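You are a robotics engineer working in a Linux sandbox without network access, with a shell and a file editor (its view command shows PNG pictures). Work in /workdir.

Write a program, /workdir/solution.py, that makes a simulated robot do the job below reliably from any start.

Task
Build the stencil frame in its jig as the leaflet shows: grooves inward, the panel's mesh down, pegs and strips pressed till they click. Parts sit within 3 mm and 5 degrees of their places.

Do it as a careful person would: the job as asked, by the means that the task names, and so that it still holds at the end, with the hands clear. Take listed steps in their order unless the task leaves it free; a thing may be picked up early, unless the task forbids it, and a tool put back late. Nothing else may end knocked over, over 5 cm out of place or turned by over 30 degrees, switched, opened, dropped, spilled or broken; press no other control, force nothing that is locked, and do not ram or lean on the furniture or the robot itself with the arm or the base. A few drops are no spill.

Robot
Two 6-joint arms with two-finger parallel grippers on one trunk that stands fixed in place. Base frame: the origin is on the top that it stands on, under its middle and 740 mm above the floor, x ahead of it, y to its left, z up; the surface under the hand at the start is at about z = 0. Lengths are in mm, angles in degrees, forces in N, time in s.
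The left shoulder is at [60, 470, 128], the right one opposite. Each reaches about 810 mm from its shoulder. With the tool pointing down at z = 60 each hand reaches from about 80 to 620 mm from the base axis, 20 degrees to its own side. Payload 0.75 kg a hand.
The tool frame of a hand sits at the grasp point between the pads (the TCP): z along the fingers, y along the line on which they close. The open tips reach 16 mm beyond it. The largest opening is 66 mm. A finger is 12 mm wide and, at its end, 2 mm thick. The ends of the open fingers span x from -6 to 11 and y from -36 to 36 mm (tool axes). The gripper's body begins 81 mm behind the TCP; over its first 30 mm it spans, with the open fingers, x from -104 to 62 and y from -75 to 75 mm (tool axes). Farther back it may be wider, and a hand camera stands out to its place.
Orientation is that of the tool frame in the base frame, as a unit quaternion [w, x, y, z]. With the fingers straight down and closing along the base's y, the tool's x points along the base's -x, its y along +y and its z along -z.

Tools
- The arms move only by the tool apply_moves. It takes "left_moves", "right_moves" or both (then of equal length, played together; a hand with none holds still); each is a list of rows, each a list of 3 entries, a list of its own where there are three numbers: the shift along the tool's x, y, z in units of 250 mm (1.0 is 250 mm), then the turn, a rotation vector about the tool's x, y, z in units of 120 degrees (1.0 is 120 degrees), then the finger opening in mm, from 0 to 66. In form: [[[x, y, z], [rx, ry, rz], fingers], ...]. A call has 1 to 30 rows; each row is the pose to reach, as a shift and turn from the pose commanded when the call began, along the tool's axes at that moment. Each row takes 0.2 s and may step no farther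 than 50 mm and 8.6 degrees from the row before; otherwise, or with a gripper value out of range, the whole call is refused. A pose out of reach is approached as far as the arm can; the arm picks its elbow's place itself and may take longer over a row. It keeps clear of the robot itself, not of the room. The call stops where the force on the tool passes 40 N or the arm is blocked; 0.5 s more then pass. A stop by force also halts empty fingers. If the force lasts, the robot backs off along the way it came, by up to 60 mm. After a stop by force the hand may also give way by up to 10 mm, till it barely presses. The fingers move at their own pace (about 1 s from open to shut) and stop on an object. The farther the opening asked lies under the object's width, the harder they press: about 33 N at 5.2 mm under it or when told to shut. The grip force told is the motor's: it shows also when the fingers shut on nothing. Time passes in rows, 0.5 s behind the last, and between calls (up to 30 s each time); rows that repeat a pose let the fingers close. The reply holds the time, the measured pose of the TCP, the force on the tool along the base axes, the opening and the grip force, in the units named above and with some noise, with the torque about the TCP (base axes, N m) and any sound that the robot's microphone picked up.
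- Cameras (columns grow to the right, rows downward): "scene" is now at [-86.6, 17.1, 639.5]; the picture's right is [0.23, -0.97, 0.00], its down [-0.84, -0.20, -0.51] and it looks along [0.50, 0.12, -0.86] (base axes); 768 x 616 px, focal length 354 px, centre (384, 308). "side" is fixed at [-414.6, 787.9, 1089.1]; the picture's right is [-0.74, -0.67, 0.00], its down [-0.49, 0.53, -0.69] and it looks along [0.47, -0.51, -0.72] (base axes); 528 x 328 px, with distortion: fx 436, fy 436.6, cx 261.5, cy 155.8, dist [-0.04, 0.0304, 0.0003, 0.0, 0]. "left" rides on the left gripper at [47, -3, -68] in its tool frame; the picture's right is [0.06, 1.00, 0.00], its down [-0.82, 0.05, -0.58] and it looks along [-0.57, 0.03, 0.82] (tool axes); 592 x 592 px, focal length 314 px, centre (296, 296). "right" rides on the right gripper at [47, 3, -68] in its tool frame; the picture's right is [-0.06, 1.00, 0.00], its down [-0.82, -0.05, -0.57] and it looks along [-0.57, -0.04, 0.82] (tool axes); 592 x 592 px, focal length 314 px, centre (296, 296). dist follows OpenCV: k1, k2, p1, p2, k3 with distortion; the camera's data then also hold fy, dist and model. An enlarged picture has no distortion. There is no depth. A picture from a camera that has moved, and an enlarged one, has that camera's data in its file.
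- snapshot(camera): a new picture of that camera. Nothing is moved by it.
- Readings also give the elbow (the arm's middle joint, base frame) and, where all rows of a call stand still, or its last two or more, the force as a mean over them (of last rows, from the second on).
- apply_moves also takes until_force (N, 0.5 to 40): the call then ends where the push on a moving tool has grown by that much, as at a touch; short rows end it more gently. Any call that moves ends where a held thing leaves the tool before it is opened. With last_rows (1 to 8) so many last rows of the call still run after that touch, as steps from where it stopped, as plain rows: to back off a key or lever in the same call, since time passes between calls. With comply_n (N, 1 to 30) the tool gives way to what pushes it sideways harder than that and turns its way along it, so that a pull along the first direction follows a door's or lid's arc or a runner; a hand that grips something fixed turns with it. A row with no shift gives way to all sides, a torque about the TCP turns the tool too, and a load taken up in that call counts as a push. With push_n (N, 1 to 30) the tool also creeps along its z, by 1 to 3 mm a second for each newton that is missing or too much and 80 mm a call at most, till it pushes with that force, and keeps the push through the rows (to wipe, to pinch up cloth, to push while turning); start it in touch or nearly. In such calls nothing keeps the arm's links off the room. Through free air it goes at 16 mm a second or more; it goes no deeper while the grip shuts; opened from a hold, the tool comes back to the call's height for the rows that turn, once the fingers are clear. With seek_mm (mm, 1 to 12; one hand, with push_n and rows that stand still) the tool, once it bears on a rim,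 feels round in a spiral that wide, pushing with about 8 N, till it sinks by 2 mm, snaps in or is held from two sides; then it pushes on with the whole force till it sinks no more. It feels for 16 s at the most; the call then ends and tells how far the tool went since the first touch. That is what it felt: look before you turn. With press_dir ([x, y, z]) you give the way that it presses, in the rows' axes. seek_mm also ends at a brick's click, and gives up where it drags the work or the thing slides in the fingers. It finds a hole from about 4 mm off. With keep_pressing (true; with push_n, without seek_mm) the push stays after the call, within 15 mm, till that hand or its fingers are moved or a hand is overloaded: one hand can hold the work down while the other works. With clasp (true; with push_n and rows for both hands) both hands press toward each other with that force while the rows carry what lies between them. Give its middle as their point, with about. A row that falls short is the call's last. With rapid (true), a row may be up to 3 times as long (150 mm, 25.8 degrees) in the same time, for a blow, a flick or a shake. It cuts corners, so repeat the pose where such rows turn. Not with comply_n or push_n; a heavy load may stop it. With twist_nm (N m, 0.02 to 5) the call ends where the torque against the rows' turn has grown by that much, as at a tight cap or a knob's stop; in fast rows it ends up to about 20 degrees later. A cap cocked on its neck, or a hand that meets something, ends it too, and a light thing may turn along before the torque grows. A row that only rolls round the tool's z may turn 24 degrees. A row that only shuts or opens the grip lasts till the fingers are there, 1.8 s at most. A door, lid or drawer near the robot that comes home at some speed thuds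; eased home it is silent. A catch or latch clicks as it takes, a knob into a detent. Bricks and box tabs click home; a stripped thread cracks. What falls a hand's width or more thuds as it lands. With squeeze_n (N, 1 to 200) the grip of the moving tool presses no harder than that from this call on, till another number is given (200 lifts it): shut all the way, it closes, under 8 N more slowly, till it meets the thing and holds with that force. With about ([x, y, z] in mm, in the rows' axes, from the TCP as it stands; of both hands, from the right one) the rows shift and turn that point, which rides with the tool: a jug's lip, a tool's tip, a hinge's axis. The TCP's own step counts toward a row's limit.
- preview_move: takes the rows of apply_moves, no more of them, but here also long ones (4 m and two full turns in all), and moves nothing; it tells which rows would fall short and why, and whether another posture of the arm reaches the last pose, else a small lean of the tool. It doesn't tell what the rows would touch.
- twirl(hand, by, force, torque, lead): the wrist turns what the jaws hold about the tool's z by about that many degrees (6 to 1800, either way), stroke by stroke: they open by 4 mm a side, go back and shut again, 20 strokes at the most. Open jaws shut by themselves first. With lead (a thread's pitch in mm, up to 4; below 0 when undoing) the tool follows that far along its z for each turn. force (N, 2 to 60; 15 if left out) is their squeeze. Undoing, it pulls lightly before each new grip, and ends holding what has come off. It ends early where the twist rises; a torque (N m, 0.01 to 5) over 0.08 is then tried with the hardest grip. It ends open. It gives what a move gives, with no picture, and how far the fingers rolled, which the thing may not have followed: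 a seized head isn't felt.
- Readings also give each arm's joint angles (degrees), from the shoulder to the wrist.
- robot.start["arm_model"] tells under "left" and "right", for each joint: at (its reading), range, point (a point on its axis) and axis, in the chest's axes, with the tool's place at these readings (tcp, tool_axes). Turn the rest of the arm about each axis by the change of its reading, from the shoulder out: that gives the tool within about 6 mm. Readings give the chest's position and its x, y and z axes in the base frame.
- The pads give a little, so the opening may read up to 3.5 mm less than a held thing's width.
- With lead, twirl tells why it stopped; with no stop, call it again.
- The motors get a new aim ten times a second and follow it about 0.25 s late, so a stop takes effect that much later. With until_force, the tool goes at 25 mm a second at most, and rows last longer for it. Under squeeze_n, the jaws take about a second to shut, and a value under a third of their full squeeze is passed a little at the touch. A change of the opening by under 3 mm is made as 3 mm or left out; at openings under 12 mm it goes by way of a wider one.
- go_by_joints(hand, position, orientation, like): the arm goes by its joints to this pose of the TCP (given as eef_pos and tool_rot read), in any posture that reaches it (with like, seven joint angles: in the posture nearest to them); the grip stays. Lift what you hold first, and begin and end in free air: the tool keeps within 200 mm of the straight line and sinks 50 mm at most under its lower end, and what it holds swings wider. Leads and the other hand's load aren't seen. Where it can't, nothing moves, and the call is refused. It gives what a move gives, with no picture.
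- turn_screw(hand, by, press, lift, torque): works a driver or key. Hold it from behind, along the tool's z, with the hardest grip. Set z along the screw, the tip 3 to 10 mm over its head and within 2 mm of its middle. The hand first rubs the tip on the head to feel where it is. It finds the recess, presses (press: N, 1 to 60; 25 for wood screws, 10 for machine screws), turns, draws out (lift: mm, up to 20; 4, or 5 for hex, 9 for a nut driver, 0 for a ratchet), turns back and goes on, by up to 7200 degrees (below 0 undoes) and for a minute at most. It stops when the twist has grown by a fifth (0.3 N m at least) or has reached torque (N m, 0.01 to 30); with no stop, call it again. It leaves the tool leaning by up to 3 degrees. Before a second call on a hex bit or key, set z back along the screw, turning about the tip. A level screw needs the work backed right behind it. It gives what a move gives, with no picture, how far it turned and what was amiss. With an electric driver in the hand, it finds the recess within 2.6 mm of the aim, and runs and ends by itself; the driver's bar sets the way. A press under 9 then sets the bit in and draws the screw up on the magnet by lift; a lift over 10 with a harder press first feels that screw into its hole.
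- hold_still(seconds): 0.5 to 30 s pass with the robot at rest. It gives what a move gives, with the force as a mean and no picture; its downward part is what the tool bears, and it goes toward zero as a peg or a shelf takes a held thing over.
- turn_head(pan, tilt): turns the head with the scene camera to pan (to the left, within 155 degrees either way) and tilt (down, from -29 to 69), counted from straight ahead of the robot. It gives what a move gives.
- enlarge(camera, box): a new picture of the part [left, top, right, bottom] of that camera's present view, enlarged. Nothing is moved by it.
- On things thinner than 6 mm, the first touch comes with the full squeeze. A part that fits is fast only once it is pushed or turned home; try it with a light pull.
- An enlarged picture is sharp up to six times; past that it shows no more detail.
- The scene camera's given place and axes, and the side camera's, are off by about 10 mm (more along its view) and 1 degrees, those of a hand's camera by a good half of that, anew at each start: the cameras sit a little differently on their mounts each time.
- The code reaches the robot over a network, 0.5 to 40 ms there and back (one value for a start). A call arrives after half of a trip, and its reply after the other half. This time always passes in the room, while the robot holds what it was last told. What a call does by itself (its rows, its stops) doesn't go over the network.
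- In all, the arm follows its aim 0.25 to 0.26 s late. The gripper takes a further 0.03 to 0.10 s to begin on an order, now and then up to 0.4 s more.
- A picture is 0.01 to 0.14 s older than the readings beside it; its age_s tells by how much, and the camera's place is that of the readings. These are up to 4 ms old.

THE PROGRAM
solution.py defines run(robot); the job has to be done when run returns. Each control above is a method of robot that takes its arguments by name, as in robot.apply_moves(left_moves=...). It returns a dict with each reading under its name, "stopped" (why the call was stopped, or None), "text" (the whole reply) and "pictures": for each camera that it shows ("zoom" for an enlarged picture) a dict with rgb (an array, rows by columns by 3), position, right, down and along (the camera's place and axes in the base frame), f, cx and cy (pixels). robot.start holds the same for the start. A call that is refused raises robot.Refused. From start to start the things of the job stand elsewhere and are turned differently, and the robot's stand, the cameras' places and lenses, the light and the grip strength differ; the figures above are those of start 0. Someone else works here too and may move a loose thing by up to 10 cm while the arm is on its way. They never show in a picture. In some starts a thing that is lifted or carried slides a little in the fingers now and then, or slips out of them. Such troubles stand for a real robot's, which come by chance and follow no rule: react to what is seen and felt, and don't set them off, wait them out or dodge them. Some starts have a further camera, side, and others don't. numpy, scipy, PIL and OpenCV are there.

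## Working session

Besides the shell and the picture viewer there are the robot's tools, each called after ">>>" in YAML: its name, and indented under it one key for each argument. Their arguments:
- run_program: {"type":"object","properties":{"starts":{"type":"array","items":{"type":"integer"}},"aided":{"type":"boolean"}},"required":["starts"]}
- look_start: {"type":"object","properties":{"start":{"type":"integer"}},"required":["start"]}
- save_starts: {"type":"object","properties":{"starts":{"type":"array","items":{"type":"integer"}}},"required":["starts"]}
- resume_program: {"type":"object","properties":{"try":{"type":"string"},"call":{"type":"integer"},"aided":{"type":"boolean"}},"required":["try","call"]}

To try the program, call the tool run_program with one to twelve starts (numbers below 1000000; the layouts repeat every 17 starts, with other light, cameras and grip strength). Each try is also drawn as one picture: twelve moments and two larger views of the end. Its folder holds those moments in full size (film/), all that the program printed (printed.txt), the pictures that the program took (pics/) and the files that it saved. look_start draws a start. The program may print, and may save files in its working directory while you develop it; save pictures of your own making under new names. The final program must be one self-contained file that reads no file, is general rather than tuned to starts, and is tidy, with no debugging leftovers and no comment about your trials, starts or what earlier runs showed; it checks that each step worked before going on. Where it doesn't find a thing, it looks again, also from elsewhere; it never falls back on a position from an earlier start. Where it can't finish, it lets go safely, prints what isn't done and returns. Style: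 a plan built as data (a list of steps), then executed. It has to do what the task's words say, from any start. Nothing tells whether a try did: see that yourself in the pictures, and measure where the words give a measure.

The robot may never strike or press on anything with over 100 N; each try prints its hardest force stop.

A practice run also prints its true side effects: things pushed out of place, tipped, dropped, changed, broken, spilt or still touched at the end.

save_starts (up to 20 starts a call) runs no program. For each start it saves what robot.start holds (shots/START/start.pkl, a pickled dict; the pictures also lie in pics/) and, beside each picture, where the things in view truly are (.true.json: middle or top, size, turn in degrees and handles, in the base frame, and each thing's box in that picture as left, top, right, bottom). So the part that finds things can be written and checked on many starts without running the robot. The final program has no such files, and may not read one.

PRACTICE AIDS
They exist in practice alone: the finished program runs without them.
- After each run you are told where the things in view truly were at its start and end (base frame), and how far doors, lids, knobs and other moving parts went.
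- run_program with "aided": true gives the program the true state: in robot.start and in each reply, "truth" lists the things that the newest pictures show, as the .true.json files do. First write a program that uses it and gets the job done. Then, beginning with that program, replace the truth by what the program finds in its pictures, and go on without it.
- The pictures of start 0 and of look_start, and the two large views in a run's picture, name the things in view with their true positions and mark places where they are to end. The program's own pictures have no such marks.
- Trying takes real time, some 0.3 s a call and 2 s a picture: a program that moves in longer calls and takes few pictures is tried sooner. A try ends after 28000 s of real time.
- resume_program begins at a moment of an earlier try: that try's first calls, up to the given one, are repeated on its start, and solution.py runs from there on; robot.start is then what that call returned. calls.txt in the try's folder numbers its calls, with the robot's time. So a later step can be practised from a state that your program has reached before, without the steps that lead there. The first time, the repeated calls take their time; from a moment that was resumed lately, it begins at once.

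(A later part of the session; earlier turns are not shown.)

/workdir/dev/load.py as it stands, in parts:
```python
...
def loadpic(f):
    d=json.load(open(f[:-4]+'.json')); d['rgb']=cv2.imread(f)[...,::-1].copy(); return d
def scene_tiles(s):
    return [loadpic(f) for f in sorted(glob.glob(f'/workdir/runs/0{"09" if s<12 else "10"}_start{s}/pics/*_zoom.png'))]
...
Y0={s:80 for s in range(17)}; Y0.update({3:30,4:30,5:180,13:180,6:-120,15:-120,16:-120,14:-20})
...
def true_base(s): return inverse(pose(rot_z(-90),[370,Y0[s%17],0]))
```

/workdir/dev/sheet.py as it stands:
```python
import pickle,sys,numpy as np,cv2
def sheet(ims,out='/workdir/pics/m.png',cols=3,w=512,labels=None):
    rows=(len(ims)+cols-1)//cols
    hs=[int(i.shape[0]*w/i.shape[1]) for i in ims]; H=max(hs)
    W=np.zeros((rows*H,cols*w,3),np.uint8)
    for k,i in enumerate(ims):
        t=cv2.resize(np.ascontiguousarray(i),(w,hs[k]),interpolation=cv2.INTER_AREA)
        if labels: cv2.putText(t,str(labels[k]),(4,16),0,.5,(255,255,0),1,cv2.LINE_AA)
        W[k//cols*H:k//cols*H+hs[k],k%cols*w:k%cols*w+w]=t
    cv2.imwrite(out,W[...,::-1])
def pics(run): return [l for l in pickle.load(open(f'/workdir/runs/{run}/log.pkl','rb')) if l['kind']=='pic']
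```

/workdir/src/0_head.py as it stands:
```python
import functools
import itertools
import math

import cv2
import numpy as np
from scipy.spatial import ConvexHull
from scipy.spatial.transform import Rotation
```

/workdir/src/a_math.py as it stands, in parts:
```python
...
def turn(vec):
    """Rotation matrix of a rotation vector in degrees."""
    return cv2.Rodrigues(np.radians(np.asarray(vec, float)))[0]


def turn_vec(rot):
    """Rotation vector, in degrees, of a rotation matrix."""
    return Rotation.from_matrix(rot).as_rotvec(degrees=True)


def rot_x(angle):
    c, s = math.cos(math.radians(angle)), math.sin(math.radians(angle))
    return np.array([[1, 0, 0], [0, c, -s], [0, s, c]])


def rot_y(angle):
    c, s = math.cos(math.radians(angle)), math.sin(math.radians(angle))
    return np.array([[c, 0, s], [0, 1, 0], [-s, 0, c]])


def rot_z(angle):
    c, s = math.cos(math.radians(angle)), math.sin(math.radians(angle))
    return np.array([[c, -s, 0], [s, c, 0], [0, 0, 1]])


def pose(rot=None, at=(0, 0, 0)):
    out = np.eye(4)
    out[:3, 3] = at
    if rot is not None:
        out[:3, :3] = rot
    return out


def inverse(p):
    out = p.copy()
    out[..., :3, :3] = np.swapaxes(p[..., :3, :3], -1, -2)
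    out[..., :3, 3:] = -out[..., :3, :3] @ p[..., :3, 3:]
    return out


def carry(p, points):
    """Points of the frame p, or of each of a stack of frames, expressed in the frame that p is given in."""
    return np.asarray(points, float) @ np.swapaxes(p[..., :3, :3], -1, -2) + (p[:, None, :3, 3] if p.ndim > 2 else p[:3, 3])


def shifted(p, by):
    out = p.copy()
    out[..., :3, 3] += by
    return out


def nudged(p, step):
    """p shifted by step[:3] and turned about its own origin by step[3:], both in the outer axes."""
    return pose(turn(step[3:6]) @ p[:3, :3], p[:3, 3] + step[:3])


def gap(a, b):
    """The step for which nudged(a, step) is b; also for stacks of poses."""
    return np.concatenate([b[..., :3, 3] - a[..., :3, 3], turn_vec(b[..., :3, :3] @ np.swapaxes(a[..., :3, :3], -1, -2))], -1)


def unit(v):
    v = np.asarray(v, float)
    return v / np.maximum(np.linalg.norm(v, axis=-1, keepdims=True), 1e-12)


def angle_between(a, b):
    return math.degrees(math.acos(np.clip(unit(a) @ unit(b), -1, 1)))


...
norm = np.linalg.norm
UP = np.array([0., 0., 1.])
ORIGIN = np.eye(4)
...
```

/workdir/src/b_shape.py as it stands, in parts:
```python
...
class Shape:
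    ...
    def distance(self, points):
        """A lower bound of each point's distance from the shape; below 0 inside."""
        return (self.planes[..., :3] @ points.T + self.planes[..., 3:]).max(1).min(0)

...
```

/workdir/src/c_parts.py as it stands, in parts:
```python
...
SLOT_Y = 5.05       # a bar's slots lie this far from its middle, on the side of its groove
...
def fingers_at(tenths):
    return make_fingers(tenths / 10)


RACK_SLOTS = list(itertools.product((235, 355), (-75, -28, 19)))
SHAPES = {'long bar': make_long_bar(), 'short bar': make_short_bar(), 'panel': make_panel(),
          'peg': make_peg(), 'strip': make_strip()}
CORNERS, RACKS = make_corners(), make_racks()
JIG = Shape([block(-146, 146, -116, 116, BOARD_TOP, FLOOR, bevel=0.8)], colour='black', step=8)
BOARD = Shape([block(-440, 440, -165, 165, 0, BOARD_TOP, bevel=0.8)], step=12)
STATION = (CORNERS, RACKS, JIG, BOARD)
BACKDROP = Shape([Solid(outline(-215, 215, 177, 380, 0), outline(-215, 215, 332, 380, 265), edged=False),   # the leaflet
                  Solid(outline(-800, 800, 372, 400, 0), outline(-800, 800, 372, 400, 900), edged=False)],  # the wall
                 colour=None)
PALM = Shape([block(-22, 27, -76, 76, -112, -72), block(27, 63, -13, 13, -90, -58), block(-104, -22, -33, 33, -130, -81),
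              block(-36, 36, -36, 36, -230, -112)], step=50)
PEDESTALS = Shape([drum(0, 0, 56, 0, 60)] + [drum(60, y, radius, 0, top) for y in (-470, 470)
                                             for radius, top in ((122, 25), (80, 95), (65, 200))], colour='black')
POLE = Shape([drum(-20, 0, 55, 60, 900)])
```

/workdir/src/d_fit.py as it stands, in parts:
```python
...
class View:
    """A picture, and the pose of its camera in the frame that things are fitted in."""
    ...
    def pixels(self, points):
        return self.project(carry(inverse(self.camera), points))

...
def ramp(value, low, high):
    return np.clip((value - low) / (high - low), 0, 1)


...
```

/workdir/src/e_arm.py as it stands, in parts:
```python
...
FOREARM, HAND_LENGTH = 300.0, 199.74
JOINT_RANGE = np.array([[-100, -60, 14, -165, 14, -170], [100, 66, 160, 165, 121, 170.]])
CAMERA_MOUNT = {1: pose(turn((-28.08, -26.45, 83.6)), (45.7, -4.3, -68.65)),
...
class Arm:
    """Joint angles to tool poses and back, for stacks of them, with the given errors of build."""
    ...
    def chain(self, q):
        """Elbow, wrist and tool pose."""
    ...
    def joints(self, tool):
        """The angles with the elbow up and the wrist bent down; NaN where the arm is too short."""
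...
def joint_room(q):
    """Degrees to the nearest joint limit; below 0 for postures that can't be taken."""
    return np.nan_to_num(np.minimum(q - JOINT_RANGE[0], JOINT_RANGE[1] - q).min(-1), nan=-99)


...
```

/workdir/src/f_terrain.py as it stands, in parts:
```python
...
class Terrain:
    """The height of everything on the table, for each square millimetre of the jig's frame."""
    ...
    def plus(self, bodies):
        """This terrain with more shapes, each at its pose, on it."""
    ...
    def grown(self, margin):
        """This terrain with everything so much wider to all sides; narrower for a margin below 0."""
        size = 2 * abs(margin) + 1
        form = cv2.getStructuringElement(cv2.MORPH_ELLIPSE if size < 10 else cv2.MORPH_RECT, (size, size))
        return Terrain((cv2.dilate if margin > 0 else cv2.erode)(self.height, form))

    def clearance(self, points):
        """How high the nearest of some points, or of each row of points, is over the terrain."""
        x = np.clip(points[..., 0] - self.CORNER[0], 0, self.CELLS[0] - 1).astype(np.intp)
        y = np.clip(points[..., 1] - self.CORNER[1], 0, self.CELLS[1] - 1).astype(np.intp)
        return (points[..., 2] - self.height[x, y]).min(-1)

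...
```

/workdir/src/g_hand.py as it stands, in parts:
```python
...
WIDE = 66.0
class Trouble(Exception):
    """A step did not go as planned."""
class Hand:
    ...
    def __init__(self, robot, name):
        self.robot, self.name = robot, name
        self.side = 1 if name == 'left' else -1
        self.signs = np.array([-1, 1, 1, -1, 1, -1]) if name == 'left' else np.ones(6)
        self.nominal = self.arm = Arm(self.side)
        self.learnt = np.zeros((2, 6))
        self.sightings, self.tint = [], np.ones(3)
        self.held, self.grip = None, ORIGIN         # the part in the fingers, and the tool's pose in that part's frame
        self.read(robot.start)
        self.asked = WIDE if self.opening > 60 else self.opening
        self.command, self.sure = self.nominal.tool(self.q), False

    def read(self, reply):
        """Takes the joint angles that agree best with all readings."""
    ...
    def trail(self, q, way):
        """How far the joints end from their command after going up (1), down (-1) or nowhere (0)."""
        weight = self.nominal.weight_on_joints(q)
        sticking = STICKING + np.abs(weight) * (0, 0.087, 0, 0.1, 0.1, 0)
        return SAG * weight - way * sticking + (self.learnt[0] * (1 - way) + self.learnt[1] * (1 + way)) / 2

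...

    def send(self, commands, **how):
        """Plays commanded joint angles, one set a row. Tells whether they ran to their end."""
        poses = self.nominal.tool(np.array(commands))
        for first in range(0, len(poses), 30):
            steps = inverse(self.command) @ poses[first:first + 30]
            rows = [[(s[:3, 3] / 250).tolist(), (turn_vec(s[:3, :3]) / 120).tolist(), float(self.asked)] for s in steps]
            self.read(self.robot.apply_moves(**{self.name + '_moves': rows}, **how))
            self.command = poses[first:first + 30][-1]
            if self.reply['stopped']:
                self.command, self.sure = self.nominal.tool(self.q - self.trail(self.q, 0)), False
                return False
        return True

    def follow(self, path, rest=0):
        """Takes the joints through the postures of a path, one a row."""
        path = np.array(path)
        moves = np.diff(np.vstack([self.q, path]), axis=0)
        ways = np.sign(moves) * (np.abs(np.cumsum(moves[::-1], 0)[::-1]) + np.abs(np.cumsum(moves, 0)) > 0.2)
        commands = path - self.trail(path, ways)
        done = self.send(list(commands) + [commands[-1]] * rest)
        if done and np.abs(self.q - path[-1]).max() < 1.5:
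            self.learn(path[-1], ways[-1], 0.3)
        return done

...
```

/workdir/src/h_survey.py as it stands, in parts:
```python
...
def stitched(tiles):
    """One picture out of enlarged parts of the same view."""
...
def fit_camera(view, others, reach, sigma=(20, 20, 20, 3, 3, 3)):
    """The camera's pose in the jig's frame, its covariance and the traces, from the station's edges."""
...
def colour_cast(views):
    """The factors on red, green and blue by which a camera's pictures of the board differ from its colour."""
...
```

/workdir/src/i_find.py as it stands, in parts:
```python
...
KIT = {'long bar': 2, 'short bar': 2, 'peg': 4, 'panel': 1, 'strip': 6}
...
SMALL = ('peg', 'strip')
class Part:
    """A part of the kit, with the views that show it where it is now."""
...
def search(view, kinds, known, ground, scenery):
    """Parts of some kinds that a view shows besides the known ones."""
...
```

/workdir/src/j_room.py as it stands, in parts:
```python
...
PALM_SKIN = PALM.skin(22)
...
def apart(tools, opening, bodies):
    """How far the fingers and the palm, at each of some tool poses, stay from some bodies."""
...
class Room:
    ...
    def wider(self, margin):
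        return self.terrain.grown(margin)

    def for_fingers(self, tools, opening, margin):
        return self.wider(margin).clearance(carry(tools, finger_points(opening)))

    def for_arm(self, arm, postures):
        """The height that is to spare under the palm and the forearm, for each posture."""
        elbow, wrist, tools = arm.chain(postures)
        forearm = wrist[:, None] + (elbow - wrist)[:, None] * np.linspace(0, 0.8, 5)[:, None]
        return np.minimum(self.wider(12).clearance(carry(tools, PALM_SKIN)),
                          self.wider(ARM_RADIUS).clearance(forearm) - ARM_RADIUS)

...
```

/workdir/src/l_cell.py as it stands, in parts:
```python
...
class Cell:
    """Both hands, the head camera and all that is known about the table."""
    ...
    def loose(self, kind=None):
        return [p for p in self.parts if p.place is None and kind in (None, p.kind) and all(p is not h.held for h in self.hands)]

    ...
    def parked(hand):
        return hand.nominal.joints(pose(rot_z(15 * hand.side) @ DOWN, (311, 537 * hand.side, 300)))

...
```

View /workdir/runs/016_start6/film.png

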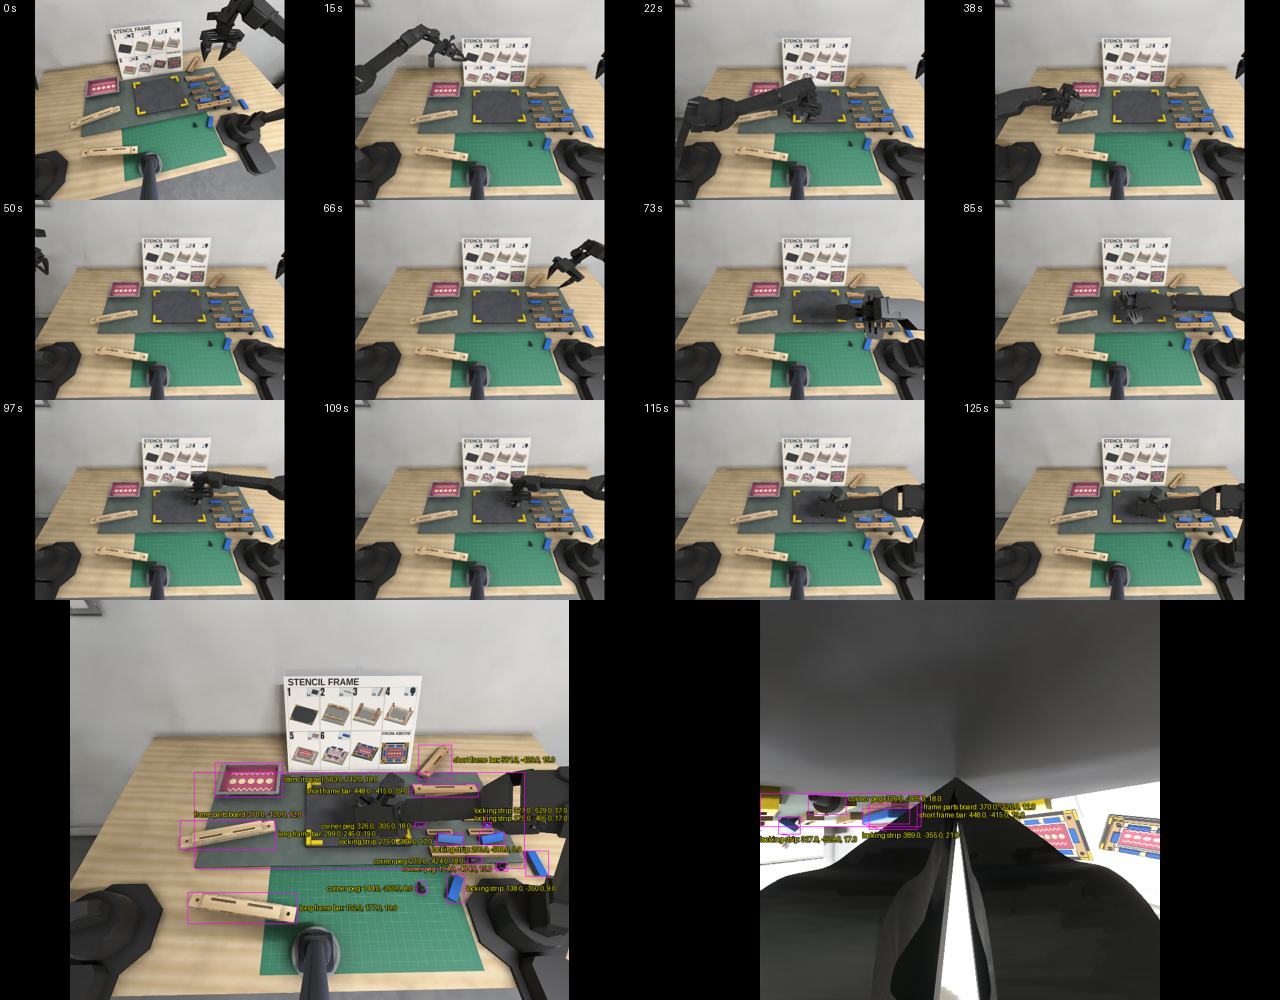

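```bash
cd /workdir; cat dev/t_survey.py
python3 - <<'E'
import re
p='/workdir/src/g_hand.py'; s=open(p).read()
old=s[s.index("        poses = self.nominal.tool(np.array(commands))\n"):s.index("    def follow(")]
new='''        poses = [self.command]
        for goal in self.nominal.tool(np.array(commands)):
            step = gap(poses[-1], goal)
            count = math.ceil(max(norm(step[:3]) / 48, norm(step[3:]) / 8.2, 1))
            poses += [nudged(poses[-1], step * (i + 1) / count) for i in range(count)]
        for first in range(1, len(poses), 21):
            batch = np.array(poses[first:first + 21])
            rows = [[(s[:3, 3] / 250).tolist(), (turn_vec(s[:3, :3]) / 120).tolist(), self.asked]
                    for s in inverse(self.command) @ batch]
            self.read(self.robot.apply_moves(**{self.name + '_moves': rows}))
            self.command = batch[-1]
            if self.reply['stopped']:
                self.command, self.sure = self.nominal.tool(self.q - self.trail(self.q, 0)), False
            if self.held and abs(self.opening - self.width) > 4:
                raise Trouble(f'the {self.held.kind} has slipped in the fingers')
            if self.reply['stopped']:
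                return False
        return True

'''
s=s.replace(old,new).replace("def send(self, commands, **how):","def send(self, commands):")
s=s.replace("        self.read(robot.start)\n","        self.width = 0                              # the opening at which it was gripped\n        self.read(robot.start)\n")
s=s.replace("self.asked = WIDE if self.opening > 60 else self.opening","self.asked = WIDE if self.opening > 60 else float(self.opening)")
open(p,'w').write(s)
E
cat > src/k_grasp.py <<'E'
# ---------------------------------------------------------------- ways of holding the parts

PINCH = np.array([3.5, 0, 11])      # the middle of the pads' ends, in the tool's axes
STAND_BACK = 55                     # a gripper comes and goes along its fingers for so many mm
X, Y, Z = np.eye(3)


def bar_pinches(reach):
    places = list(itertools.product(range(-reach, reach + 1, 25), (1, -1)))
    return ([((x, 0, -side), Y, -side * Z, 45, 34, abs(x) / 50) for x, side in places]
            + [((x, 8 * side, 0), Z, -side * Y, 45, 20, 1 + abs(x) / 50) for x, side in places])


# Where the pads meet, the axis they close along, the way they come, how far that may lean, width, cost.
PINCHES = {
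    'long bar': bar_pinches(75),
    'short bar': bar_pinches(50),
    'panel': [((x, 64.45, 9.5), Y, -Z, 45, 10, abs(x) / 50) for x in (-60, -30, 0, 30, 60)]
    + [((94.5, y, 9.5), X, -Z, 45, 10, 1 + abs(y) / 50) for y in (-30, 0, 30)],
    'peg': [((0, 0, 9.5), Y, -Z, 120, 18, 0), ((0, 0, -8), Y, Z, 120, 7.8, 0.3), ((2, 0, -7), Y, -X, 30, 7.8, 1.5)],
    'strip': [((x, 0, z), Y, -Z, 60, 23, abs(x) / 30 + (z - 5.5) / 2) for x in (-22, -11, 0, 11, 22) for z in (5.5, 7.5)]
    + [((x, 0, 1.5), Y, Z, 60, 23, 0.5 + abs(x) / 30) for x in (-22, 0, 22)]
    + [((x, 0, -5.5), Y, Z, 45, 5.2, 1 + abs(x) / 30) for x in (-18, 0, 18)]
    + [((x, 10, 4.5), Z, -Y, 30, 8, 1 + abs(x) / 30) for x in (-22, -11, 0, 11, 22)]}
SYMMETRY = {'long bar': 1, 'short bar': 1, 'panel': 2, 'strip': 2, 'peg': 24}       # turns about z that change nothing


def back(distance):
    """A move of the tool backward along its fingers."""
    return pose(at=(0, 0, -distance))


def alike(kind):
    return np.array([pose(rot_z(360 * i / SYMMETRY[kind])) for i in range(SYMMETRY[kind])])


class Grasps:
    """The tool's poses in a part's frame by which it can be held; those that its symmetry makes alike are adjacent."""

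    def __init__(self, kind):
        shape, rows = SHAPES[kind], []
        for place, axis, way, lean, width, cost in PINCHES[kind]:
            for angle, spin in itertools.product(range(-lean, lean + 1, 15), (0,) if kind == 'peg' and lean > 90 else (0, 180)):
                grip = pose(np.c_[np.cross(axis, way), axis, way] @ rot_y(angle) @ rot_z(spin), place) @ pose(at=-PINCH)
                skin = carry(inverse(grip), shape.skin(4))
                if PALM.distance(skin).min() > 8 and fingers_at(round(width) * 10 + 60).distance(skin).min() > 1:
                    rows += [(turned @ grip, width, cost) for turned in alike(kind)]
        self.kind = kind
        self.grips, self.widths, self.costs = (np.array(column) for column in zip(*rows))

    def best_alike(self, costs):
        copies = SYMMETRY[self.kind]
        return np.repeat(costs.reshape(-1, copies).min(1), copies)

    def beside(self, grip, width, wanted):
        """For each wanted grasp, the cost of taking the part by it from a hand that holds it at a grip."""
        costs = np.full(len(self.grips), np.inf)
        facing = self.grips[:, :3, 2] @ grip[:3, 2]
        for other in np.unique(self.widths):
            index = np.flatnonzero(wanted & (self.widths == other) & (facing < 0.4))
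            room = np.full(len(index), np.inf)
            for mine, theirs, stand in ((width, other + 12, 0), (width + 12, other, 0), (width, other + 12, 25)):
                live = room > 2.5
                tools = self.grips[index[live]] @ back(stand)
                fingers, palm = np.minimum(apart(tools, theirs, [(fingers_at(round(mine) * 10), grip)]),
                                           apart(tools, theirs, [(PALM, grip)]) - 6)
                room[live] = np.min([room[live], fingers, palm - 6], axis=0)
            costs[index] = np.where(room > 2.5, 6 / np.clip(room, 2, 12) + 2 * np.maximum(facing[index], 0), np.inf)
        return costs


GRASPS = {kind: Grasps(kind) for kind in KIT}


def strain(arm, tools):
    """A cost for coming near the limits of the joints, at some poses and on the way there."""
    spare = np.minimum(joint_room(arm.joints(tools)), joint_room(arm.joints(tools @ back(STAND_BACK))) + 3)
    return np.where(spare > 5, 10 / np.clip(spare, 5, 25), np.inf)


def standing(hand, tools, widths, room):
    """The cost of having the gripper at each of some poses near the table, and how far it may open there."""
    costs = strain(hand.arm, tools) + 5 * (1 + tools[:, 2, 2])
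    costs[(tools[:, 2, 2] > -0.4) | (joint_room(hand.arm.joints(shifted(tools, 35 * UP))) < 1)] = np.inf
    openings = np.zeros(len(tools))
    for width in np.unique(widths):
        index = np.flatnonzero(np.isfinite(costs) & (widths == width))
        index = index[room.for_fingers(tools[index], width, 1) > 0.7]
        over = room.for_arm(hand.arm, hand.arm.joints(tools[index]))
        index, extra = index[over > 5], 15 / np.minimum(over[over > 5], 30)
        for side, margin, penalty in ((7, 4, 0), (5, 2, 1), (3.5, 1, 3)):
            height = room.for_fingers(tools[index], width + 2 * side, margin)
            fit = height > 0.7
            openings[index[fit]] = width + 2 * side
            costs[index[fit]] += extra[fit] + penalty + 1.5 / np.minimum(height[fit], 3)
            index, extra = index[~fit], extra[~fit]
    return np.where(openings > 0, costs, np.inf), openings


def arms_apart(hand, postures, other, other_postures):
    """The distance between the middle lines of both forearms and wrists."""
    def line(arm, q):
        elbow, wrist, tool = arm.chain(q)
        palm = tool[..., :3, 3] - 110 * tool[..., :3, 2]
        return np.stack([elbow + (wrist - elbow) * s for s in (0, 0.25, 0.5, 0.75, 1)] + [palm], -2)
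    return norm(line(hand.arm, postures)[..., None, :] - line(other.arm, other_postures)[..., None, :, :], axis=-1).min((-1, -2))


@functools.lru_cache(maxsize=None)
def meeting_poses():
    """Poses for a part between the hands, low over the mat, in the base's frame."""
    rng = np.random.default_rng(2)
    turns = np.vstack([Rotation.random(4000, rng).as_matrix(),
                       [turn(np.r_[rng.normal(0, 12, 2), 0]) @ rot_z(rng.uniform(0, 360)) for _ in range(1500)]])
    return np.array([pose(rot, rng.uniform((170, -70, 90), (330, 70, 230))) for rot in turns])


def meeting(kind, giver, grip, taker, next_grip, room):
    """The best pose at which one hand can take a part from the other, or None."""
    poses = giver.arm.base @ meeting_poses()
    costs = meeting_poses()[:, :3, 3] @ (0.008, 0, 0.015) + (1 - poses[:, 2, 2]) * {'panel': 12, 'peg': 0}.get(kind, 1)
    for hand, at in ((giver, grip), (taker, next_grip)):
        tools = poses @ at
        costs = costs + 2 * strain(hand.arm, tools) + 2 * (1 + tools[:, 2, 2]) ** 2
    for at in poses[np.argsort(costs)[:min(np.isfinite(costs).sum(), 60)]]:
        first, second = (hand.arm.joints(at @ g @ np.array([ORIGIN, back(STAND_BACK)])) for hand, g in ((giver, grip), (taker, next_grip)))
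        if (min(room.for_arm(giver.arm, first).min(), room.for_arm(taker.arm, second).min(),
                room.wider(12).clearance(carry(at, SHAPES[kind].skin(10)))) > 35
                and arms_apart(giver, first[0], taker, second[0]) > 115):
            return at
    return None


Hold = collections.namedtuple('Hold', 'hand grip width opening at')     # at: the part's pose when it is taken
HAND_OVER = 3.0     # the cost of passing a part to the other hand


def chain_of_holds(kind, starts, finish, hands, room, tries=30):
    """The cheapest holds, passing from hand to hand, from one of some first holds to one that can seat the part.

    starts lists a cost, the cost of seating from there and a hold; finish has that cost for each hand and grasp.
    """
    grasps, order = GRASPS[kind], itertools.count()
    last = {hand: (finish[hand] + grasps.costs).min() + HAND_OVER + 0.5 for hand in hands}
    queue = []

    def offer(cost, seating, holds):
        hand = holds[-1].hand
        other = hands[hand is hands[0]]
        heapq.heappush(queue, (cost + seating, next(order), cost, True, holds))
        if len(holds) < 3:
            further = min(last[other], last[hand] + HAND_OVER + 1 if len(holds) < 2 else np.inf)
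            heapq.heappush(queue, (cost + further + 1.5 / len(holds), next(order), cost, False, holds))

    for cost, seating, hold in starts:
        offer(cost, seating, [hold])
    while queue and np.isfinite(queue[0][0]):
        total, _, cost, done, holds = heapq.heappop(queue)
        if tries <= 0 and not done:
            continue
        if len(holds) > 1 and holds[-1].at is None:
            at = meeting(kind, holds[-2].hand, holds[-2].grip, holds[-1].hand, holds[-1].grip, room)
            if at is None:
                continue
            holds = holds[:-1] + [holds[-1]._replace(at=at)]
        if done:
            return total, holds
        tries -= 1
        taker = hands[holds[-1].hand is hands[0]]
        wanted = np.isfinite(finish[taker]) | (len(holds) < 2)
        costs = cost + HAND_OVER + grasps.costs + grasps.beside(holds[-1].grip, holds[-1].width, wanted)
        for i in {*np.argsort(costs)[:6], *np.argsort(costs + finish[taker])[:12]}:
            offer(costs[i], finish[taker][i], holds + [Hold(taker, grasps.grips[i], grasps.widths[i], grasps.widths[i] + 12, None)])
    return np.inf, None
E
sed -i 's/^import functools/import collections\nimport functools\nimport heapq/' src/0_head.py
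```

```text
import sys; sys.path.insert(0,'/workdir/dev')
from load import *
ST=pickle.load(open('/workdir/dev/station.pkl','rb'))
kinds=sys.argv[1].split(',') if sys.argv[1]!='all' else ['long bar','short bar','panel','strip','peg']
ims=[];lab=[];err={}
G0=Terrain().plus([(s,ORIGIN) for s in STATION]).grown(-3)
for s in map(int,sys.argv[2:]) if sys.argv[2:] else range(17):
    p=stitched(scene_tiles(s)); base,cam=ST[s]; v=View(p,cam); cam=fit_camera(v,[],1.5)[0]; v=View(p,cam,tint=colour_cast([v])); B=true_base(s)
    scenery=[(x,ORIGIN) for x in (CORNERS,RACKS,JIG,BACKDROP)]+[(PEDESTALS,base)]
    known=[]; T=[]
    for ks in (['long bar','short bar','panel'],['strip'],['peg']):
        t0=time.time(); known+=search(v,[k for k in ks if k in kinds],known,G0,scenery); T.append(round(time.time()-t0,1))
    for k in kinds:
        f=[p for p in known if p.kind==k]; used=[]
        for t in truth(s):
            if KIND.get(t['name'])!=k: continue
            c=carry(B,t['centre']); m=min(f,key=lambda p:norm(p.pose[:3,3]-c),default=None)
            d=m.pose[:3,3]-c if m else np.ones(3)*99; tilt=angle_between(m.pose[:3,2],UP) if m else 0
            bad=norm(d)>6 or abs(tilt-t['tilt'])>12
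            if norm(d)<30: used.append(m)
            if not bad: err.setdefault(k,[]).append(np.r_[d,tilt-t['tilt'],m.score])
            else:
                print('  ',s,k,c.round(),t['tilt'],'err',d.round(1),round(tilt),m and round(m.score,2))
                q=v.pixels(c).astype(int); r=int(SHAPES[k].radius*v.scale*1.3)+20
                tr=fit_pose(m.shape,m.pose,[v],[],.3,sigma=[.01]*6)[1] if m else None
                im=draw(tr) if tr else v.rgb
                ims.append(np.pad(im,((r,r),(r,r),(0,0)))[max(q[1],0):max(q[1],0)+2*r,q[0]:q[0]+2*r]); lab.append(f'{s} {k} {t["tilt"]}')
        for m in f:
            if m not in used: print('  ',s,k,'FALSE',m.pose[:3,3].round(),round(m.score,2))
    print(s,T,end='; ')
print()
for k,e in err.items(): e=np.array(e); print(k,len(e),'mean',e.mean(0),'sd',e.std(0),'min score',np.sort(e[:,4])[:3])
if ims: sheet(ims[:24],cols=6,w=260,labels=lab)
```

```bash
cd /workdir; python3 - <<'E'
p='/workdir/src/k_grasp.py'; s=open(p).read()
old=s[s.index("                tools = self.grips[index[live]] @ back(stand)"):s.index("            costs[index] = np.where(room > 2.5")]
new='''                seen = inverse(grip) @ self.grips[index[live]] @ back(stand)
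                room[live] = np.min([room[live], grippers_apart(seen, theirs, mine), grippers_apart(inverse(seen), mine, theirs)], 0)
'''
s=s.replace(old,new)
s=s.replace('''class Grasps:''','''def grippers_apart(tools, opening, other_opening):
    """The room between a gripper at each of some poses and another one at the origin; palms count as larger."""
    room = apart(tools, opening, [(PALM, ORIGIN)]).min(0) - 8
    fingers, palm = apart(tools, opening, [(fingers_at(round(other_opening) * 10), ORIGIN)])
    return np.min([room, fingers, palm - 8], 0)


class Grasps:''')
open(p,'w').write(s)
E
cat > src/m_plan.py <<'E'
# ---------------------------------------------------------------- where the parts go, and by which hands

PLACES = {'long bar': [pose(rot_z(180), (0, 83.3, 33)), pose(at=(0, -83.3, 33))],
          'short bar': [pose(rot_z(90), (113, 0, 33)), pose(rot_z(-90), (-113, 0, 33))],
          'peg': [pose(at=(x, y, 40)) for x in (113, -113) for y in (83, -83)],
          'panel': [pose(at=(0, 0, 33))],
          'strip': [pose(at=(x, y, 42.5)) for x in (45, -45) for y in (83.3 - SLOT_Y, SLOT_Y - 83.3)]
          + [pose(rot_z(90), (x, 0, 42.5)) for x in (113 - SLOT_Y, SLOT_Y - 113)]}
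LET_GO = {'long bar': 0, 'short bar': 0, 'peg': 5, 'panel': 7.5, 'strip': 3}     # height over its place at which a part is left


def free_places(cell, kind):
    taken = [p.place for p in cell.parts if p.kind == kind]
    return [i for i in range(KIT[kind]) if i not in taken]


def seating(cell, kind, hand, grips, widths, room):
    """For each free place and each grip, the cost of setting the part down there and the opening to let it go."""
    return {i: standing(hand, shifted(PLACES[kind][i], LET_GO[kind] * UP) @ grips, widths, room) for i in free_places(cell, kind)}


def finishing(cell, kind, room):
    """For each hand and grasp, the least cost of seating a part."""
    grasps = GRASPS[kind]
    return {hand: grasps.best_alike(np.min([c for c, _ in seating(cell, kind, hand, grasps.grips, grasps.widths, room).values()], 0))
            for hand in cell.hands}


def attitudes(part):
    """The poses by which a part may be taken, with their costs: a tilted strip rights itself between the pads."""
    at = part.pose
    if part.kind == 'peg':
        axis = at[:3, 2]
        level = unit(np.cross(UP if abs(axis[2]) < 0.9 else X, axis))
        return [(pose(np.c_[np.cross(level, axis), level, axis], at[:3, 3]), 0)]
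    rolls = (0, 10, -10, 20, -20) if part.kind == 'strip' and 0.2 < abs(at[2, 2]) < 0.97 else (0,)
    return [(at @ pose(at=4.5 * Z) @ pose(rot_x(roll)) @ pose(at=-4.5 * Z), abs(roll) / 8) for roll in rolls]


def first_holds(cell, part, hands):
    """The cost, the number of the grasp and the hold for each way of picking a part up."""
    grasps, room, out = GRASPS[part.kind], cell.room(part), []
    for hand, (at, extra) in itertools.product(hands, attitudes(part)):
        costs, openings = standing(hand, at @ grasps.grips, grasps.widths, room)
        out += [(costs[i] + grasps.costs[i] + extra, i, Hold(hand, grasps.grips[i], grasps.widths[i], openings[i], at))
                for i in np.flatnonzero(np.isfinite(costs))]
    return out


def plan_pick(cell, part, hands):
    """The holds that take a lying part to a place, with their cost."""
    room = cell.room(part)
    finish = finishing(cell, part.kind, room)
    starts = [(cost, finish[hold.hand][i], hold) for cost, i, hold in first_holds(cell, part, hands)]
    return chain_of_holds(part.kind, starts, finish, cell.hands, room)
E
cat > dev/mkcells.py <<'E'
import sys; sys.path.insert(0,'/workdir/dev')
from load import *
ST=pickle.load(open('/workdir/dev/station.pkl','rb'))
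G0=Terrain().plus([(s,ORIGIN) for s in STATION]).grown(-3); out={}
for s in range(17):
    p=stitched(scene_tiles(s)); base,cam=ST[s]; v=View(p,cam); cam=fit_camera(v,[],1.5)[0]; v=View(p,cam,tint=colour_cast([v]))
    scenery=[(x,ORIGIN) for x in (CORNERS,RACKS,JIG,BACKDROP)]+[(PEDESTALS,base)]; known=[]
    for ks in (['long bar','short bar','panel'],['strip'],['peg']): known+=search(v,ks,known,G0,scenery)
    out[s]=[(p.kind,p.pose) for p in known]
pickle.dump(out,open('/workdir/dev/layouts.pkl','wb'))
E
cat > dev/t_plan.py <<'E'
import sys; sys.path.insert(0,'/workdir/dev')
from load import *
L=pickle.load(open('/workdir/dev/layouts.pkl','rb')); start=pickle.load(open('/workdir/shots/0/start.pkl','rb'))
class R: start=start
def fake(s):
    c=Cell(R); base=true_base(s)
    c.scenery=[(x,ORIGIN) for x in (CORNERS,RACKS,JIG,BACKDROP)]+[(PEDESTALS,base)]
    c.fixed=Terrain().plus([(BOARD,ORIGIN),(POLE,base)]+c.scenery)
    for h in c.hands: h.arm=Arm(h.side,base); h.q=c.parked(h)
    c.parts=[Part(k,a) for k,a in L[s]]; return c
def lean(t): return round(angle_between(t[:3,2],-UP))
if __name__=='__main__':
  print({k:len(g.grips) for k,g in GRASPS.items()})
  for s in map(int,sys.argv[1:]) if sys.argv[1:] else range(17):
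    c=fake(s); t0=time.time(); line=[]
    for kind in KIT:
        while c.loose(kind):
            part=min(c.loose(kind),key=lambda p:min([x[0] for x in first_holds(c,p,c.hands)],default=99))
            cost,holds=plan_pick(c,part,c.hands); txt=f'{kind[:2]}{round(angle_between(part.pose[:3,2],UP))}:'
            if holds is None: txt+='NONE%d'%len(first_holds(c,part,c.hands)); i=free_places(c,kind)[0]
            else:
                h=holds[-1]; o=seating(c,kind,h.hand,alike(kind)@h.grip,np.full(SYMMETRY[kind],h.width),c.room(part)); i=min(o,key=lambda i:o[i][0].min())
                txt+=''.join(f'{x.hand.name[0].upper()}{x.width:.0f}' for x in holds)+f'/{lean(holds[0].at@holds[0].grip)},{lean(h.grip)}={cost:.0f}'
            part.place=i; part.pose=PLACES[kind][i]; line.append(txt)
    print(s,Y0[s],f'{time.time()-t0:.0f}s',' '.join(line),flush=True)
E
export OMP_NUM_THREADS=1; python3 dev/mkcells.py; python3 dev/t_plan.py 2 5 6
```

```text
{'long bar': 314, 'short bar': 240, 'peg': 912, 'panel': 200, 'strip': 652}
2 80 9s lo0:L34/0,0=3 lo0:L34/0,0=3 sh0:R34/0,0=3 sh1:R34L34/45,30=12 pe91:R18/31,60=7 pe91:R8L18/1,15=7 pe92:R8L18/20,0=10 pe92:R8L18/30,15=13 pa0:L10/0,0=3 st6:R23/6,0=3 st8:R23/8,0=3 st0:R23/15,15=4 st179:R23L23/1,0=8 st179:R5L23/1,0=8 st37:R23/22,15=8
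5 180 8s lo0:L34/0,0=3 lo0:L34/0,0=5 sh0:L34/30,30=8 sh1:NONE17 pe92:R18/32,60=7 pe73:R18/13,60=6 pe92:R8L18/2,15=7 pe94:R8L18/4,15=8 pa0:L10/0,0=3 st1:R23/14,15=4 st1:L23/1,0=3 st1:L23/16,15=4 st1:R23/31,30=5 st2:L23/16,15=4 st2:L23/2,0=3
6 -120 7s lo0:L34/15,15=4 lo0:R34/0,0=5 sh0:R34/0,0=3 sh4:R34/4,0=3 pe90:R8L18/0,15=7 pe73:R18/13,60=6 pe180:R8L18/15,15=8 pe92:NONE0 pa0:L10/0,0=5 st1:R23/1,0=3 st0:R23/0,0=4 st31:R23/11,0=6 st41:R23/25,15=11 st29:R23/9,0=9 st2:NONE0
```

```bash
cd /workdir; python3 - <<'E'
import pickle
s=pickle.load(open('shots/0/start.pkl','rb'))
for j in s['arm_model']['right']['joints'] if isinstance(s['arm_model']['right'],dict) and 'joints' in s['arm_model']['right'] else [s['arm_model']['right']]: print(j)
E
cat > /tmp/t.py <<'E'
import sys; sys.path.insert(0,'/workdir/dev')
from t_plan import *
c=fake(6); h=c.hands[1]
for p in c.parts:
    if p.kind in SMALL and not first_holds(c,p,c.hands):
        print(p.kind,p.pose[:3,3],carry(inverse(h.arm.base),p.pose[:3,3])); g=GRASPS[p.kind]; room=c.room(p)
        T=attitudes(p)[0][0]@g.grips; ok=np.flatnonzero((T[:,2,2]<-.85))
        for i in ok[::max(len(ok)//10,1)]:
            q=h.arm.joints(T[i:i+1]); print(g.widths[i],q[0].round(),joint_room(q),room.for_fingers(T[i:i+1],g.widths[i],1),room.for_arm(h.arm,q),room.wider(12).clearance(carry(T[i:i+1],PALM_SKIN)))
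E
OMP_NUM_THREADS=1 python3 /tmp/t.py
```

```text
{'at': [50.04, 8.44, 0.0, 67.64, 0.01, 104.49, 49.86], 'range': [[-175.0, 175.0], [-104.0, 70.0], [0.0, 0.0], [2.0, 178.0], [-175.0, 175.0], [-105.0, 126.0], [-175.0, 175.0]], 'point': [[60.0, -470.0, -48.0], [60.0, -470.0, 0.0], [60.0, -470.0, 0.0], [126.1, -391.1, 288.1], [250.8, -242.3, 336.2], [313.1, -167.9, 360.2], [312.4, -168.7, 255.5]], 'axis': [[0.0, 0.0, 1.0], [-0.7665, 0.6422, 0.0], [0.0, 0.0, 0.0], [-0.7665, 0.6422, 0.0], [0.6234, 0.744, 0.2406], [-0.7665, 0.6422, 0.0002], [-0.0065, -0.0075, -1.0]], 'slides': [False, False, False, False, False, False, False], 'tcp': [311.9, -169.4, 160.5], 'tool_axes': [[-1.0, -0.0024, 0.0058], [-0.0025, 1.0, -0.0075], [-0.0058, -0.0075, -1.0]]}
strip [ 229.66 -232.17    8.15] [ 137.83 -349.66    8.15]
23.0 [ 99. -11. 153. -26.  61. 151.] [0.76] [6.35] [-104.68] [-104.68]
23.0 [ 99. -12. 153. -26.  61. 151.] [0.74] [8.35] [-102.68] [-102.68]
23.0 [ 97. -13. 154. -28.  60. 149.] [3.36] [5.31] [-104.69] [-104.69]
23.0 [ 97. -13. 154. -28.  61. 149.] [3.35] [7.31] [-102.7] [-102.7]
23.0 [ 94. -14. 156. -29.  59. 148.] [4.24] [6.32] [-112.85] [-112.85]
23.0 [ 94. -15. 156. -29.  60. 147.] [4.38] [8.32] [-110.85] [-110.85]
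23.0 [ 91. -15. 157. -30.  59. 146.] [3.06] [-2.78] [-121.01] [-121.01]
23.0 [ 91. -16. 157. -30.  59. 145.] [3.21] [-0.78] [-119.01] [-119.01]
23.0 [ 87. -17. 158. -32.  58. 143.] [1.99] [-0.81] [-129.16] [-129.16]
23.0 [ 87. -17. 158. -32.  58. 143.] [2.14] [1.19] [-127.17] [-127.17]
peg [ 304.03 -160.3    17.49] [ 209.7  -424.03   17.49]
18.0 [ -16.  -19.  158.   34.   55. -129.] [2.01] [-12.12] [-120.97] [-120.97]
18.0 [ 14.   1. 138.   6.  71. -79.] [22.23] [-11.83] [41.4] [41.4]
18.0 [ 49.  -4. 146. -23.  65. -27.] [14.42] [-12.22] [16.33] [16.33]
18.0 [ 31. -35. 164. -14.  40. 131.] [-3.6] [-7.46] [-122.04] [-122.04]
18.0 [  1. -12. 149.  16.  59.  83.] [11.35] [-12.01] [45.55] [45.55]
7.8 [ 23. -38. 165. -11.  40. 120.] [-4.7] [2.19] [-122.01] [-122.01]
7.8 [ -4. -12. 149.  14.  60.  79.] [11.49] [-4.09] [45.93] [45.93]
7.8 [ 18. -24. 155.  -2.  49. -71.] [4.57] [3.18] [-98.68] [-98.68]
7.8 [ 33. -18. 152. -17.  56. 133.] [7.56] [2.85] [6.85] [6.85]
7.8 [  9.   0. 138.   3.  71.  97.] [21.62] [-5.3] [43.64] [43.64]
7.8 [ -8. -38. 166.  23.  42.  63.] [-6.04] [3.26] [-127.75] [-127.75]
7.8 [-23. -17. 157.  32.  57.  45.] [3.29] [-0.1] [-119.47] [-119.47]
```

```bash
cd /workdir; cat > /tmp/t.py <<'E'
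import sys; sys.path.insert(0,'/workdir/dev')
from load import *
ims=[]
for f in ['shots/6/pics/000_scene.png']+glob.glob('shots/*/pics/000_side.png')[:1]:
    p=loadpic(f); v=View(p); k=3
    im=cv2.resize((255*(v.rgb/255.)**.5).astype(np.uint8),None,fx=k,fy=k,interpolation=cv2.INTER_CUBIC)
    side=-1 if 'scene' in f else 1
    for (r,z),c in zip(((122,25),(80,95),(65,200)),((255,0,0),(0,255,0),(0,0,255))):
        a=np.linspace(0,2*np.pi,60); px=v.pixels(np.c_[60+r*np.cos(a),side*470+r*np.sin(a),z+0*a])
        for q in px: cv2.circle(im,tuple((q*k).astype(int).tolist()),2,c,-1)
    x,y=(v.pixels(np.array([60,side*470,90]))*k).astype(int); r=330 if side<0 else 220
    ims.append(np.pad(im,((r,r),(r,r),(0,0)))[y:y+2*r,x:x+2*r])
sheet(ims,cols=2,w=520)
E
python3 /tmp/t.py
```

```text
(no output)
```

View /workdir/pics/m.png

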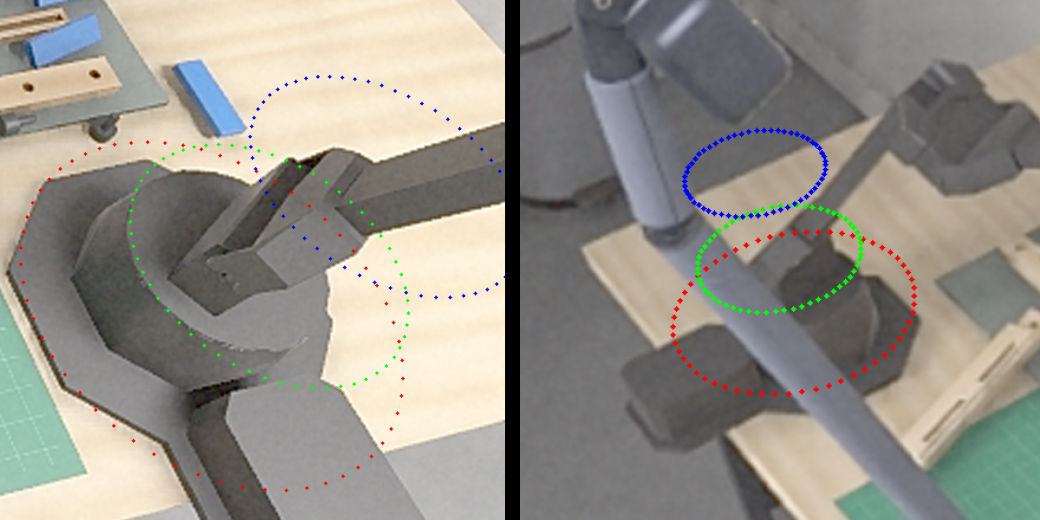

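```bash
cd /workdir; python3 - <<'E'
def sub(p,a,b):
    s=open(p).read(); assert a in s,(p,a); open(p,'w').write(s.replace(a,b))
sub('src/c_parts.py','((122, 25), (80, 95), (65, 200))','((120, 10), (80, 78), (42, 170))')
sub('src/e_arm.py','[[-100, -60, 14, -165, 14, -170], [100, 66, 160, 165, 121, 170.]]','[[-120, -70, 14, -165, 14, -170], [120, 66, 168, 165, 121, 170.]]')
sub('src/k_grasp.py',"""        facing = self.grips[:, :3, 2] @ grip[:3, 2]
""","""        wrists = norm((self.grips @ back(110))[:, :3, 3] - (grip @ back(110))[:3, 3], axis=1)
""")
sub('src/k_grasp.py',"(facing < 0.4)","(wrists > 130)")
sub('src/k_grasp.py',"2 * np.maximum(facing[index], 0)","ramp(wrists[index], 180, 130)")
sub('src/m_plan.py',"if part.kind == 'strip' and 0.2 < abs(at[2, 2]) < 0.97 else (0,)","if part.kind == 'strip' and not racked(at) else (0,)")
sub('src/m_plan.py',"def attitudes(part):",'''def racked(at):
    return at[2, 2] > 0.9 and norm(at[:2, 3] - RACK_SLOTS, axis=1).min() < 6


def attitudes(part):''')
sub('src/m_plan.py',"abs(roll) / 8)","abs(roll) / 5)")
E
export OMP_NUM_THREADS=1; (python3 dev/t_plan.py 0 1 2 3 4 5 6 7 8 > /tmp/a.txt & python3 dev/t_plan.py 9 10 11 12 13 14 15 16 > /tmp/b.txt; wait; cat /tmp/a.txt /tmp/b.txt | sed 's/lo0:L34\/0,0=3//g; s/sh0:R34\/0,0=3//; s/pa0:L10\/0,0=3//; s/st[0-9]:[LR]23\/[0-9]*,[0-9]*=[345]\b/./g')
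```

```text
{'long bar': 314, 'short bar': 240, 'peg': 912, 'panel': 200, 'strip': 652}
0 80 17s    sh0:R34L34/15,15=9 pe1:R18/1,0=3 pe92:R8L18/2,15=7 pe92:R8L18/2,15=7 pe90:R8L18/0,30=8  . . . . st1:R23L23/16,45=11 st1:R23L23/30,45=11
1 80 10s    sh4:R34L34/26,30=9 pe92:R18/32,60=8 pe91:R8L18/15,15=10 pe92:NONE0 pe90:NONE0  . . . . st47:R8L23/44,15=11 st39:R8L23/43,0=12
2 80 9s    sh1:R34L34/15,15=9 pe91:R18/31,60=7 pe91:R8L18/1,15=7 pe92:R8L18/20,0=10 pe92:R8L18/30,30=14  . . . st179:R23L23/1,0=8 st179:R5L23/1,0=8 st37:R23/22,15=10
3 30 9s lo1:L34/1,0=3 lo3:L34/18,15=3  sh1:R34L34/15,15=9 pe92:R18/32,60=8 pe92:R18/32,60=7 pe180:R8L18/15,0=7 pe108:R8L18/3,0=8  . . . . st2:R23/32,30=6 st39:R8L23/41,0=12
4 30 8s  lo1:L34/1,0=4  sh4:R34L34/26,15=9 pe92:R18/47,45=7 pe92:R18/32,60=7 pe180:R8L18/0,0=7 pe180:R8L18/15,0=7  . . . st0:R23/15,15=6 st1:R23/32,30=8 st39:R8L23/43,0=12
5 180 9s   sh0:L34/30,30=8 sh1:R34L34/1,30=15 pe73:R18/28,45=5 pe92:R18/32,60=7 pe92:R8L18/2,15=7 pe94:R8L18/4,15=8  . . . . . .
6 -120 8s lo0:L34/15,15=4 lo0:R34/0,0=5  sh4:R34/4,0=3 pe90:R8L18/0,15=7 pe73:R18/28,45=5 pe180:R8L18/15,15=8 pe92:NONE0 pa0:L10/0,0=5 . . . st31:R23/11,0=7 st29:R23/19,0=10 st41:R23/25,15=12
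7 80 14s  lo14:L34/22,15=4  sh5:R34L34/42,15=10 pe106:R18L18/14,0=9 pe92:R18/47,45=8 pe93:R18/33,60=7 pe91:NONE0  . . . . st2:R23L23/30,45=11 st31:NONE577
8 80 10s lo1:L34/1,0=3 lo1:L34/1,0=3 sh1:R34/1,0=3 sh12:R34L34/17,15=9 pe92:R18/32,60=8 pe92:R8L18/2,15=8 pe73:R18/13,60=9 pe95:NONE0 pa3:L10/3,0=3 . . . st89:R8L23/15,0=9 st46:R23/39,30=8 st42:R8L23/38,0=13
{'long bar': 314, 'short bar': 240, 'peg': 912, 'panel': 200, 'strip': 652}
9 80 10s  lo1:L34/1,0=3  sh11:R34L34/20,15=10 pe92:R18/35,60=6 pe92:R18/32,60=6 pe92:R8L18/2,15=7 pe92:NONE0  . . . . st37:R8L23/43,15=13 st38:R8L23/42,0=12
10 80 15s  lo1:L34/1,0=3  sh1:R34L34/15,15=10 pe74:R18/29,45=5 pe92:R18/32,60=9 pe73:R8L18/2,15=9 pe86:R8L18/15,15=10  . . . . st1:R23/46,45=9 st2:R23L23/30,45=11
11 80 14s    sh0:R34L34/15,15=9 pe92:R8L18/2,15=7 pe92:R8L18/13,0=7 pe72:R8L18/3,15=10 pe92:R18/32,60=9  . . . . st1:R23L23/18,45=13 st44:L23/24,0=10
12 80 14s    sh0:R34L34/15,15=9 pe73:R8L18/2,15=10 pe180:R8L18/0,0=7 pe92:R18/32,60=6 pe92:R8L18/2,15=7  . . . . st40:R8L23/42,0=12 st38:R8L23/32,15=14
13 180 10s  lo1:L34/1,0=3 sh1:L34/30,30=8 sh1:R34L34/15,15=9 pe91:L18/31,60=8 pe179:R8L18/16,0=7 pe72:R8L18/3,15=9 pe91:R8L18/16,15=9 pa3:L10/3,0=3 . . . st6:L23/39,45=8 st39:R8L23/41,15=13 st41:L23/26,15=12
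14 -20 12s  lo0:L34/15,15=5  sh5:R34L34/13,15=9 pe91:R8L18/1,15=7 pe92:R8L18/2,15=7 pe179:R8L18/14,30=8 pe106:R8L18/1,45=11  . . . . st38:R23/34,30=8 st1:R23L23/24,45=17
15 -120 9s lo0:L34/15,15=4 lo6:L34/29,30=6  sh0:R34/0,0=3 pe91:R8L18/1,15=7 pe92:R18/32,60=6 pe92:R8L18/2,15=8 pe91:R8L18/15,60=14 pa0:L10/0,0=5 . . . . st40:R23/40,0=5 st35:R8L23/35,30=18
16 -120 8s lo3:L34/18,15=4 lo1:L34/30,30=7  sh1:R34/1,0=3 pe92:R8L18/2,15=9 pe91:R8L18/1,15=8 pe91:NONE0 pe91:NONE0 pa0:L10/0,0=5 . . . . st38:R23/18,0=8 st38:R23/18,0=8
```

```bash
cd /workdir; cat > /tmp/t.py <<'E'
import sys; sys.path.insert(0,'/workdir/dev')
from t_plan import *
ST=pickle.load(open('/workdir/dev/station.pkl','rb')); ims=[];lab=[]
for s in (1,6,7,8,9,16,14,15):
    c=fake(s); v=View(stitched(scene_tiles(s)),ST[s][1])
    c.parts=[p for p in c.parts if p.kind in SMALL]
    for p in c.parts:
        b=min([x[0] for x in first_holds(c,p,c.hands)],default=99)
        if b>8.5 and p.kind=='peg' or b>11:
            q=v.pixels(p.pose[:3,3]).astype(int); r=int(45*v.scale)
            im=(255*(v.rgb/255.)**.6).astype(np.uint8)
            ims.append(np.pad(im,((r,r),(r,r),(0,0)))[q[1]:q[1]+2*r,q[0]:q[0]+2*r]); lab.append(f'{s} {b:.0f} {p.pose[:3,3].round()}')
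sheet(ims[:18],cols=6,w=200,labels=lab)
E
OMP_NUM_THREADS=1 python3 /tmp/t.py
```

```text
(no output)
```

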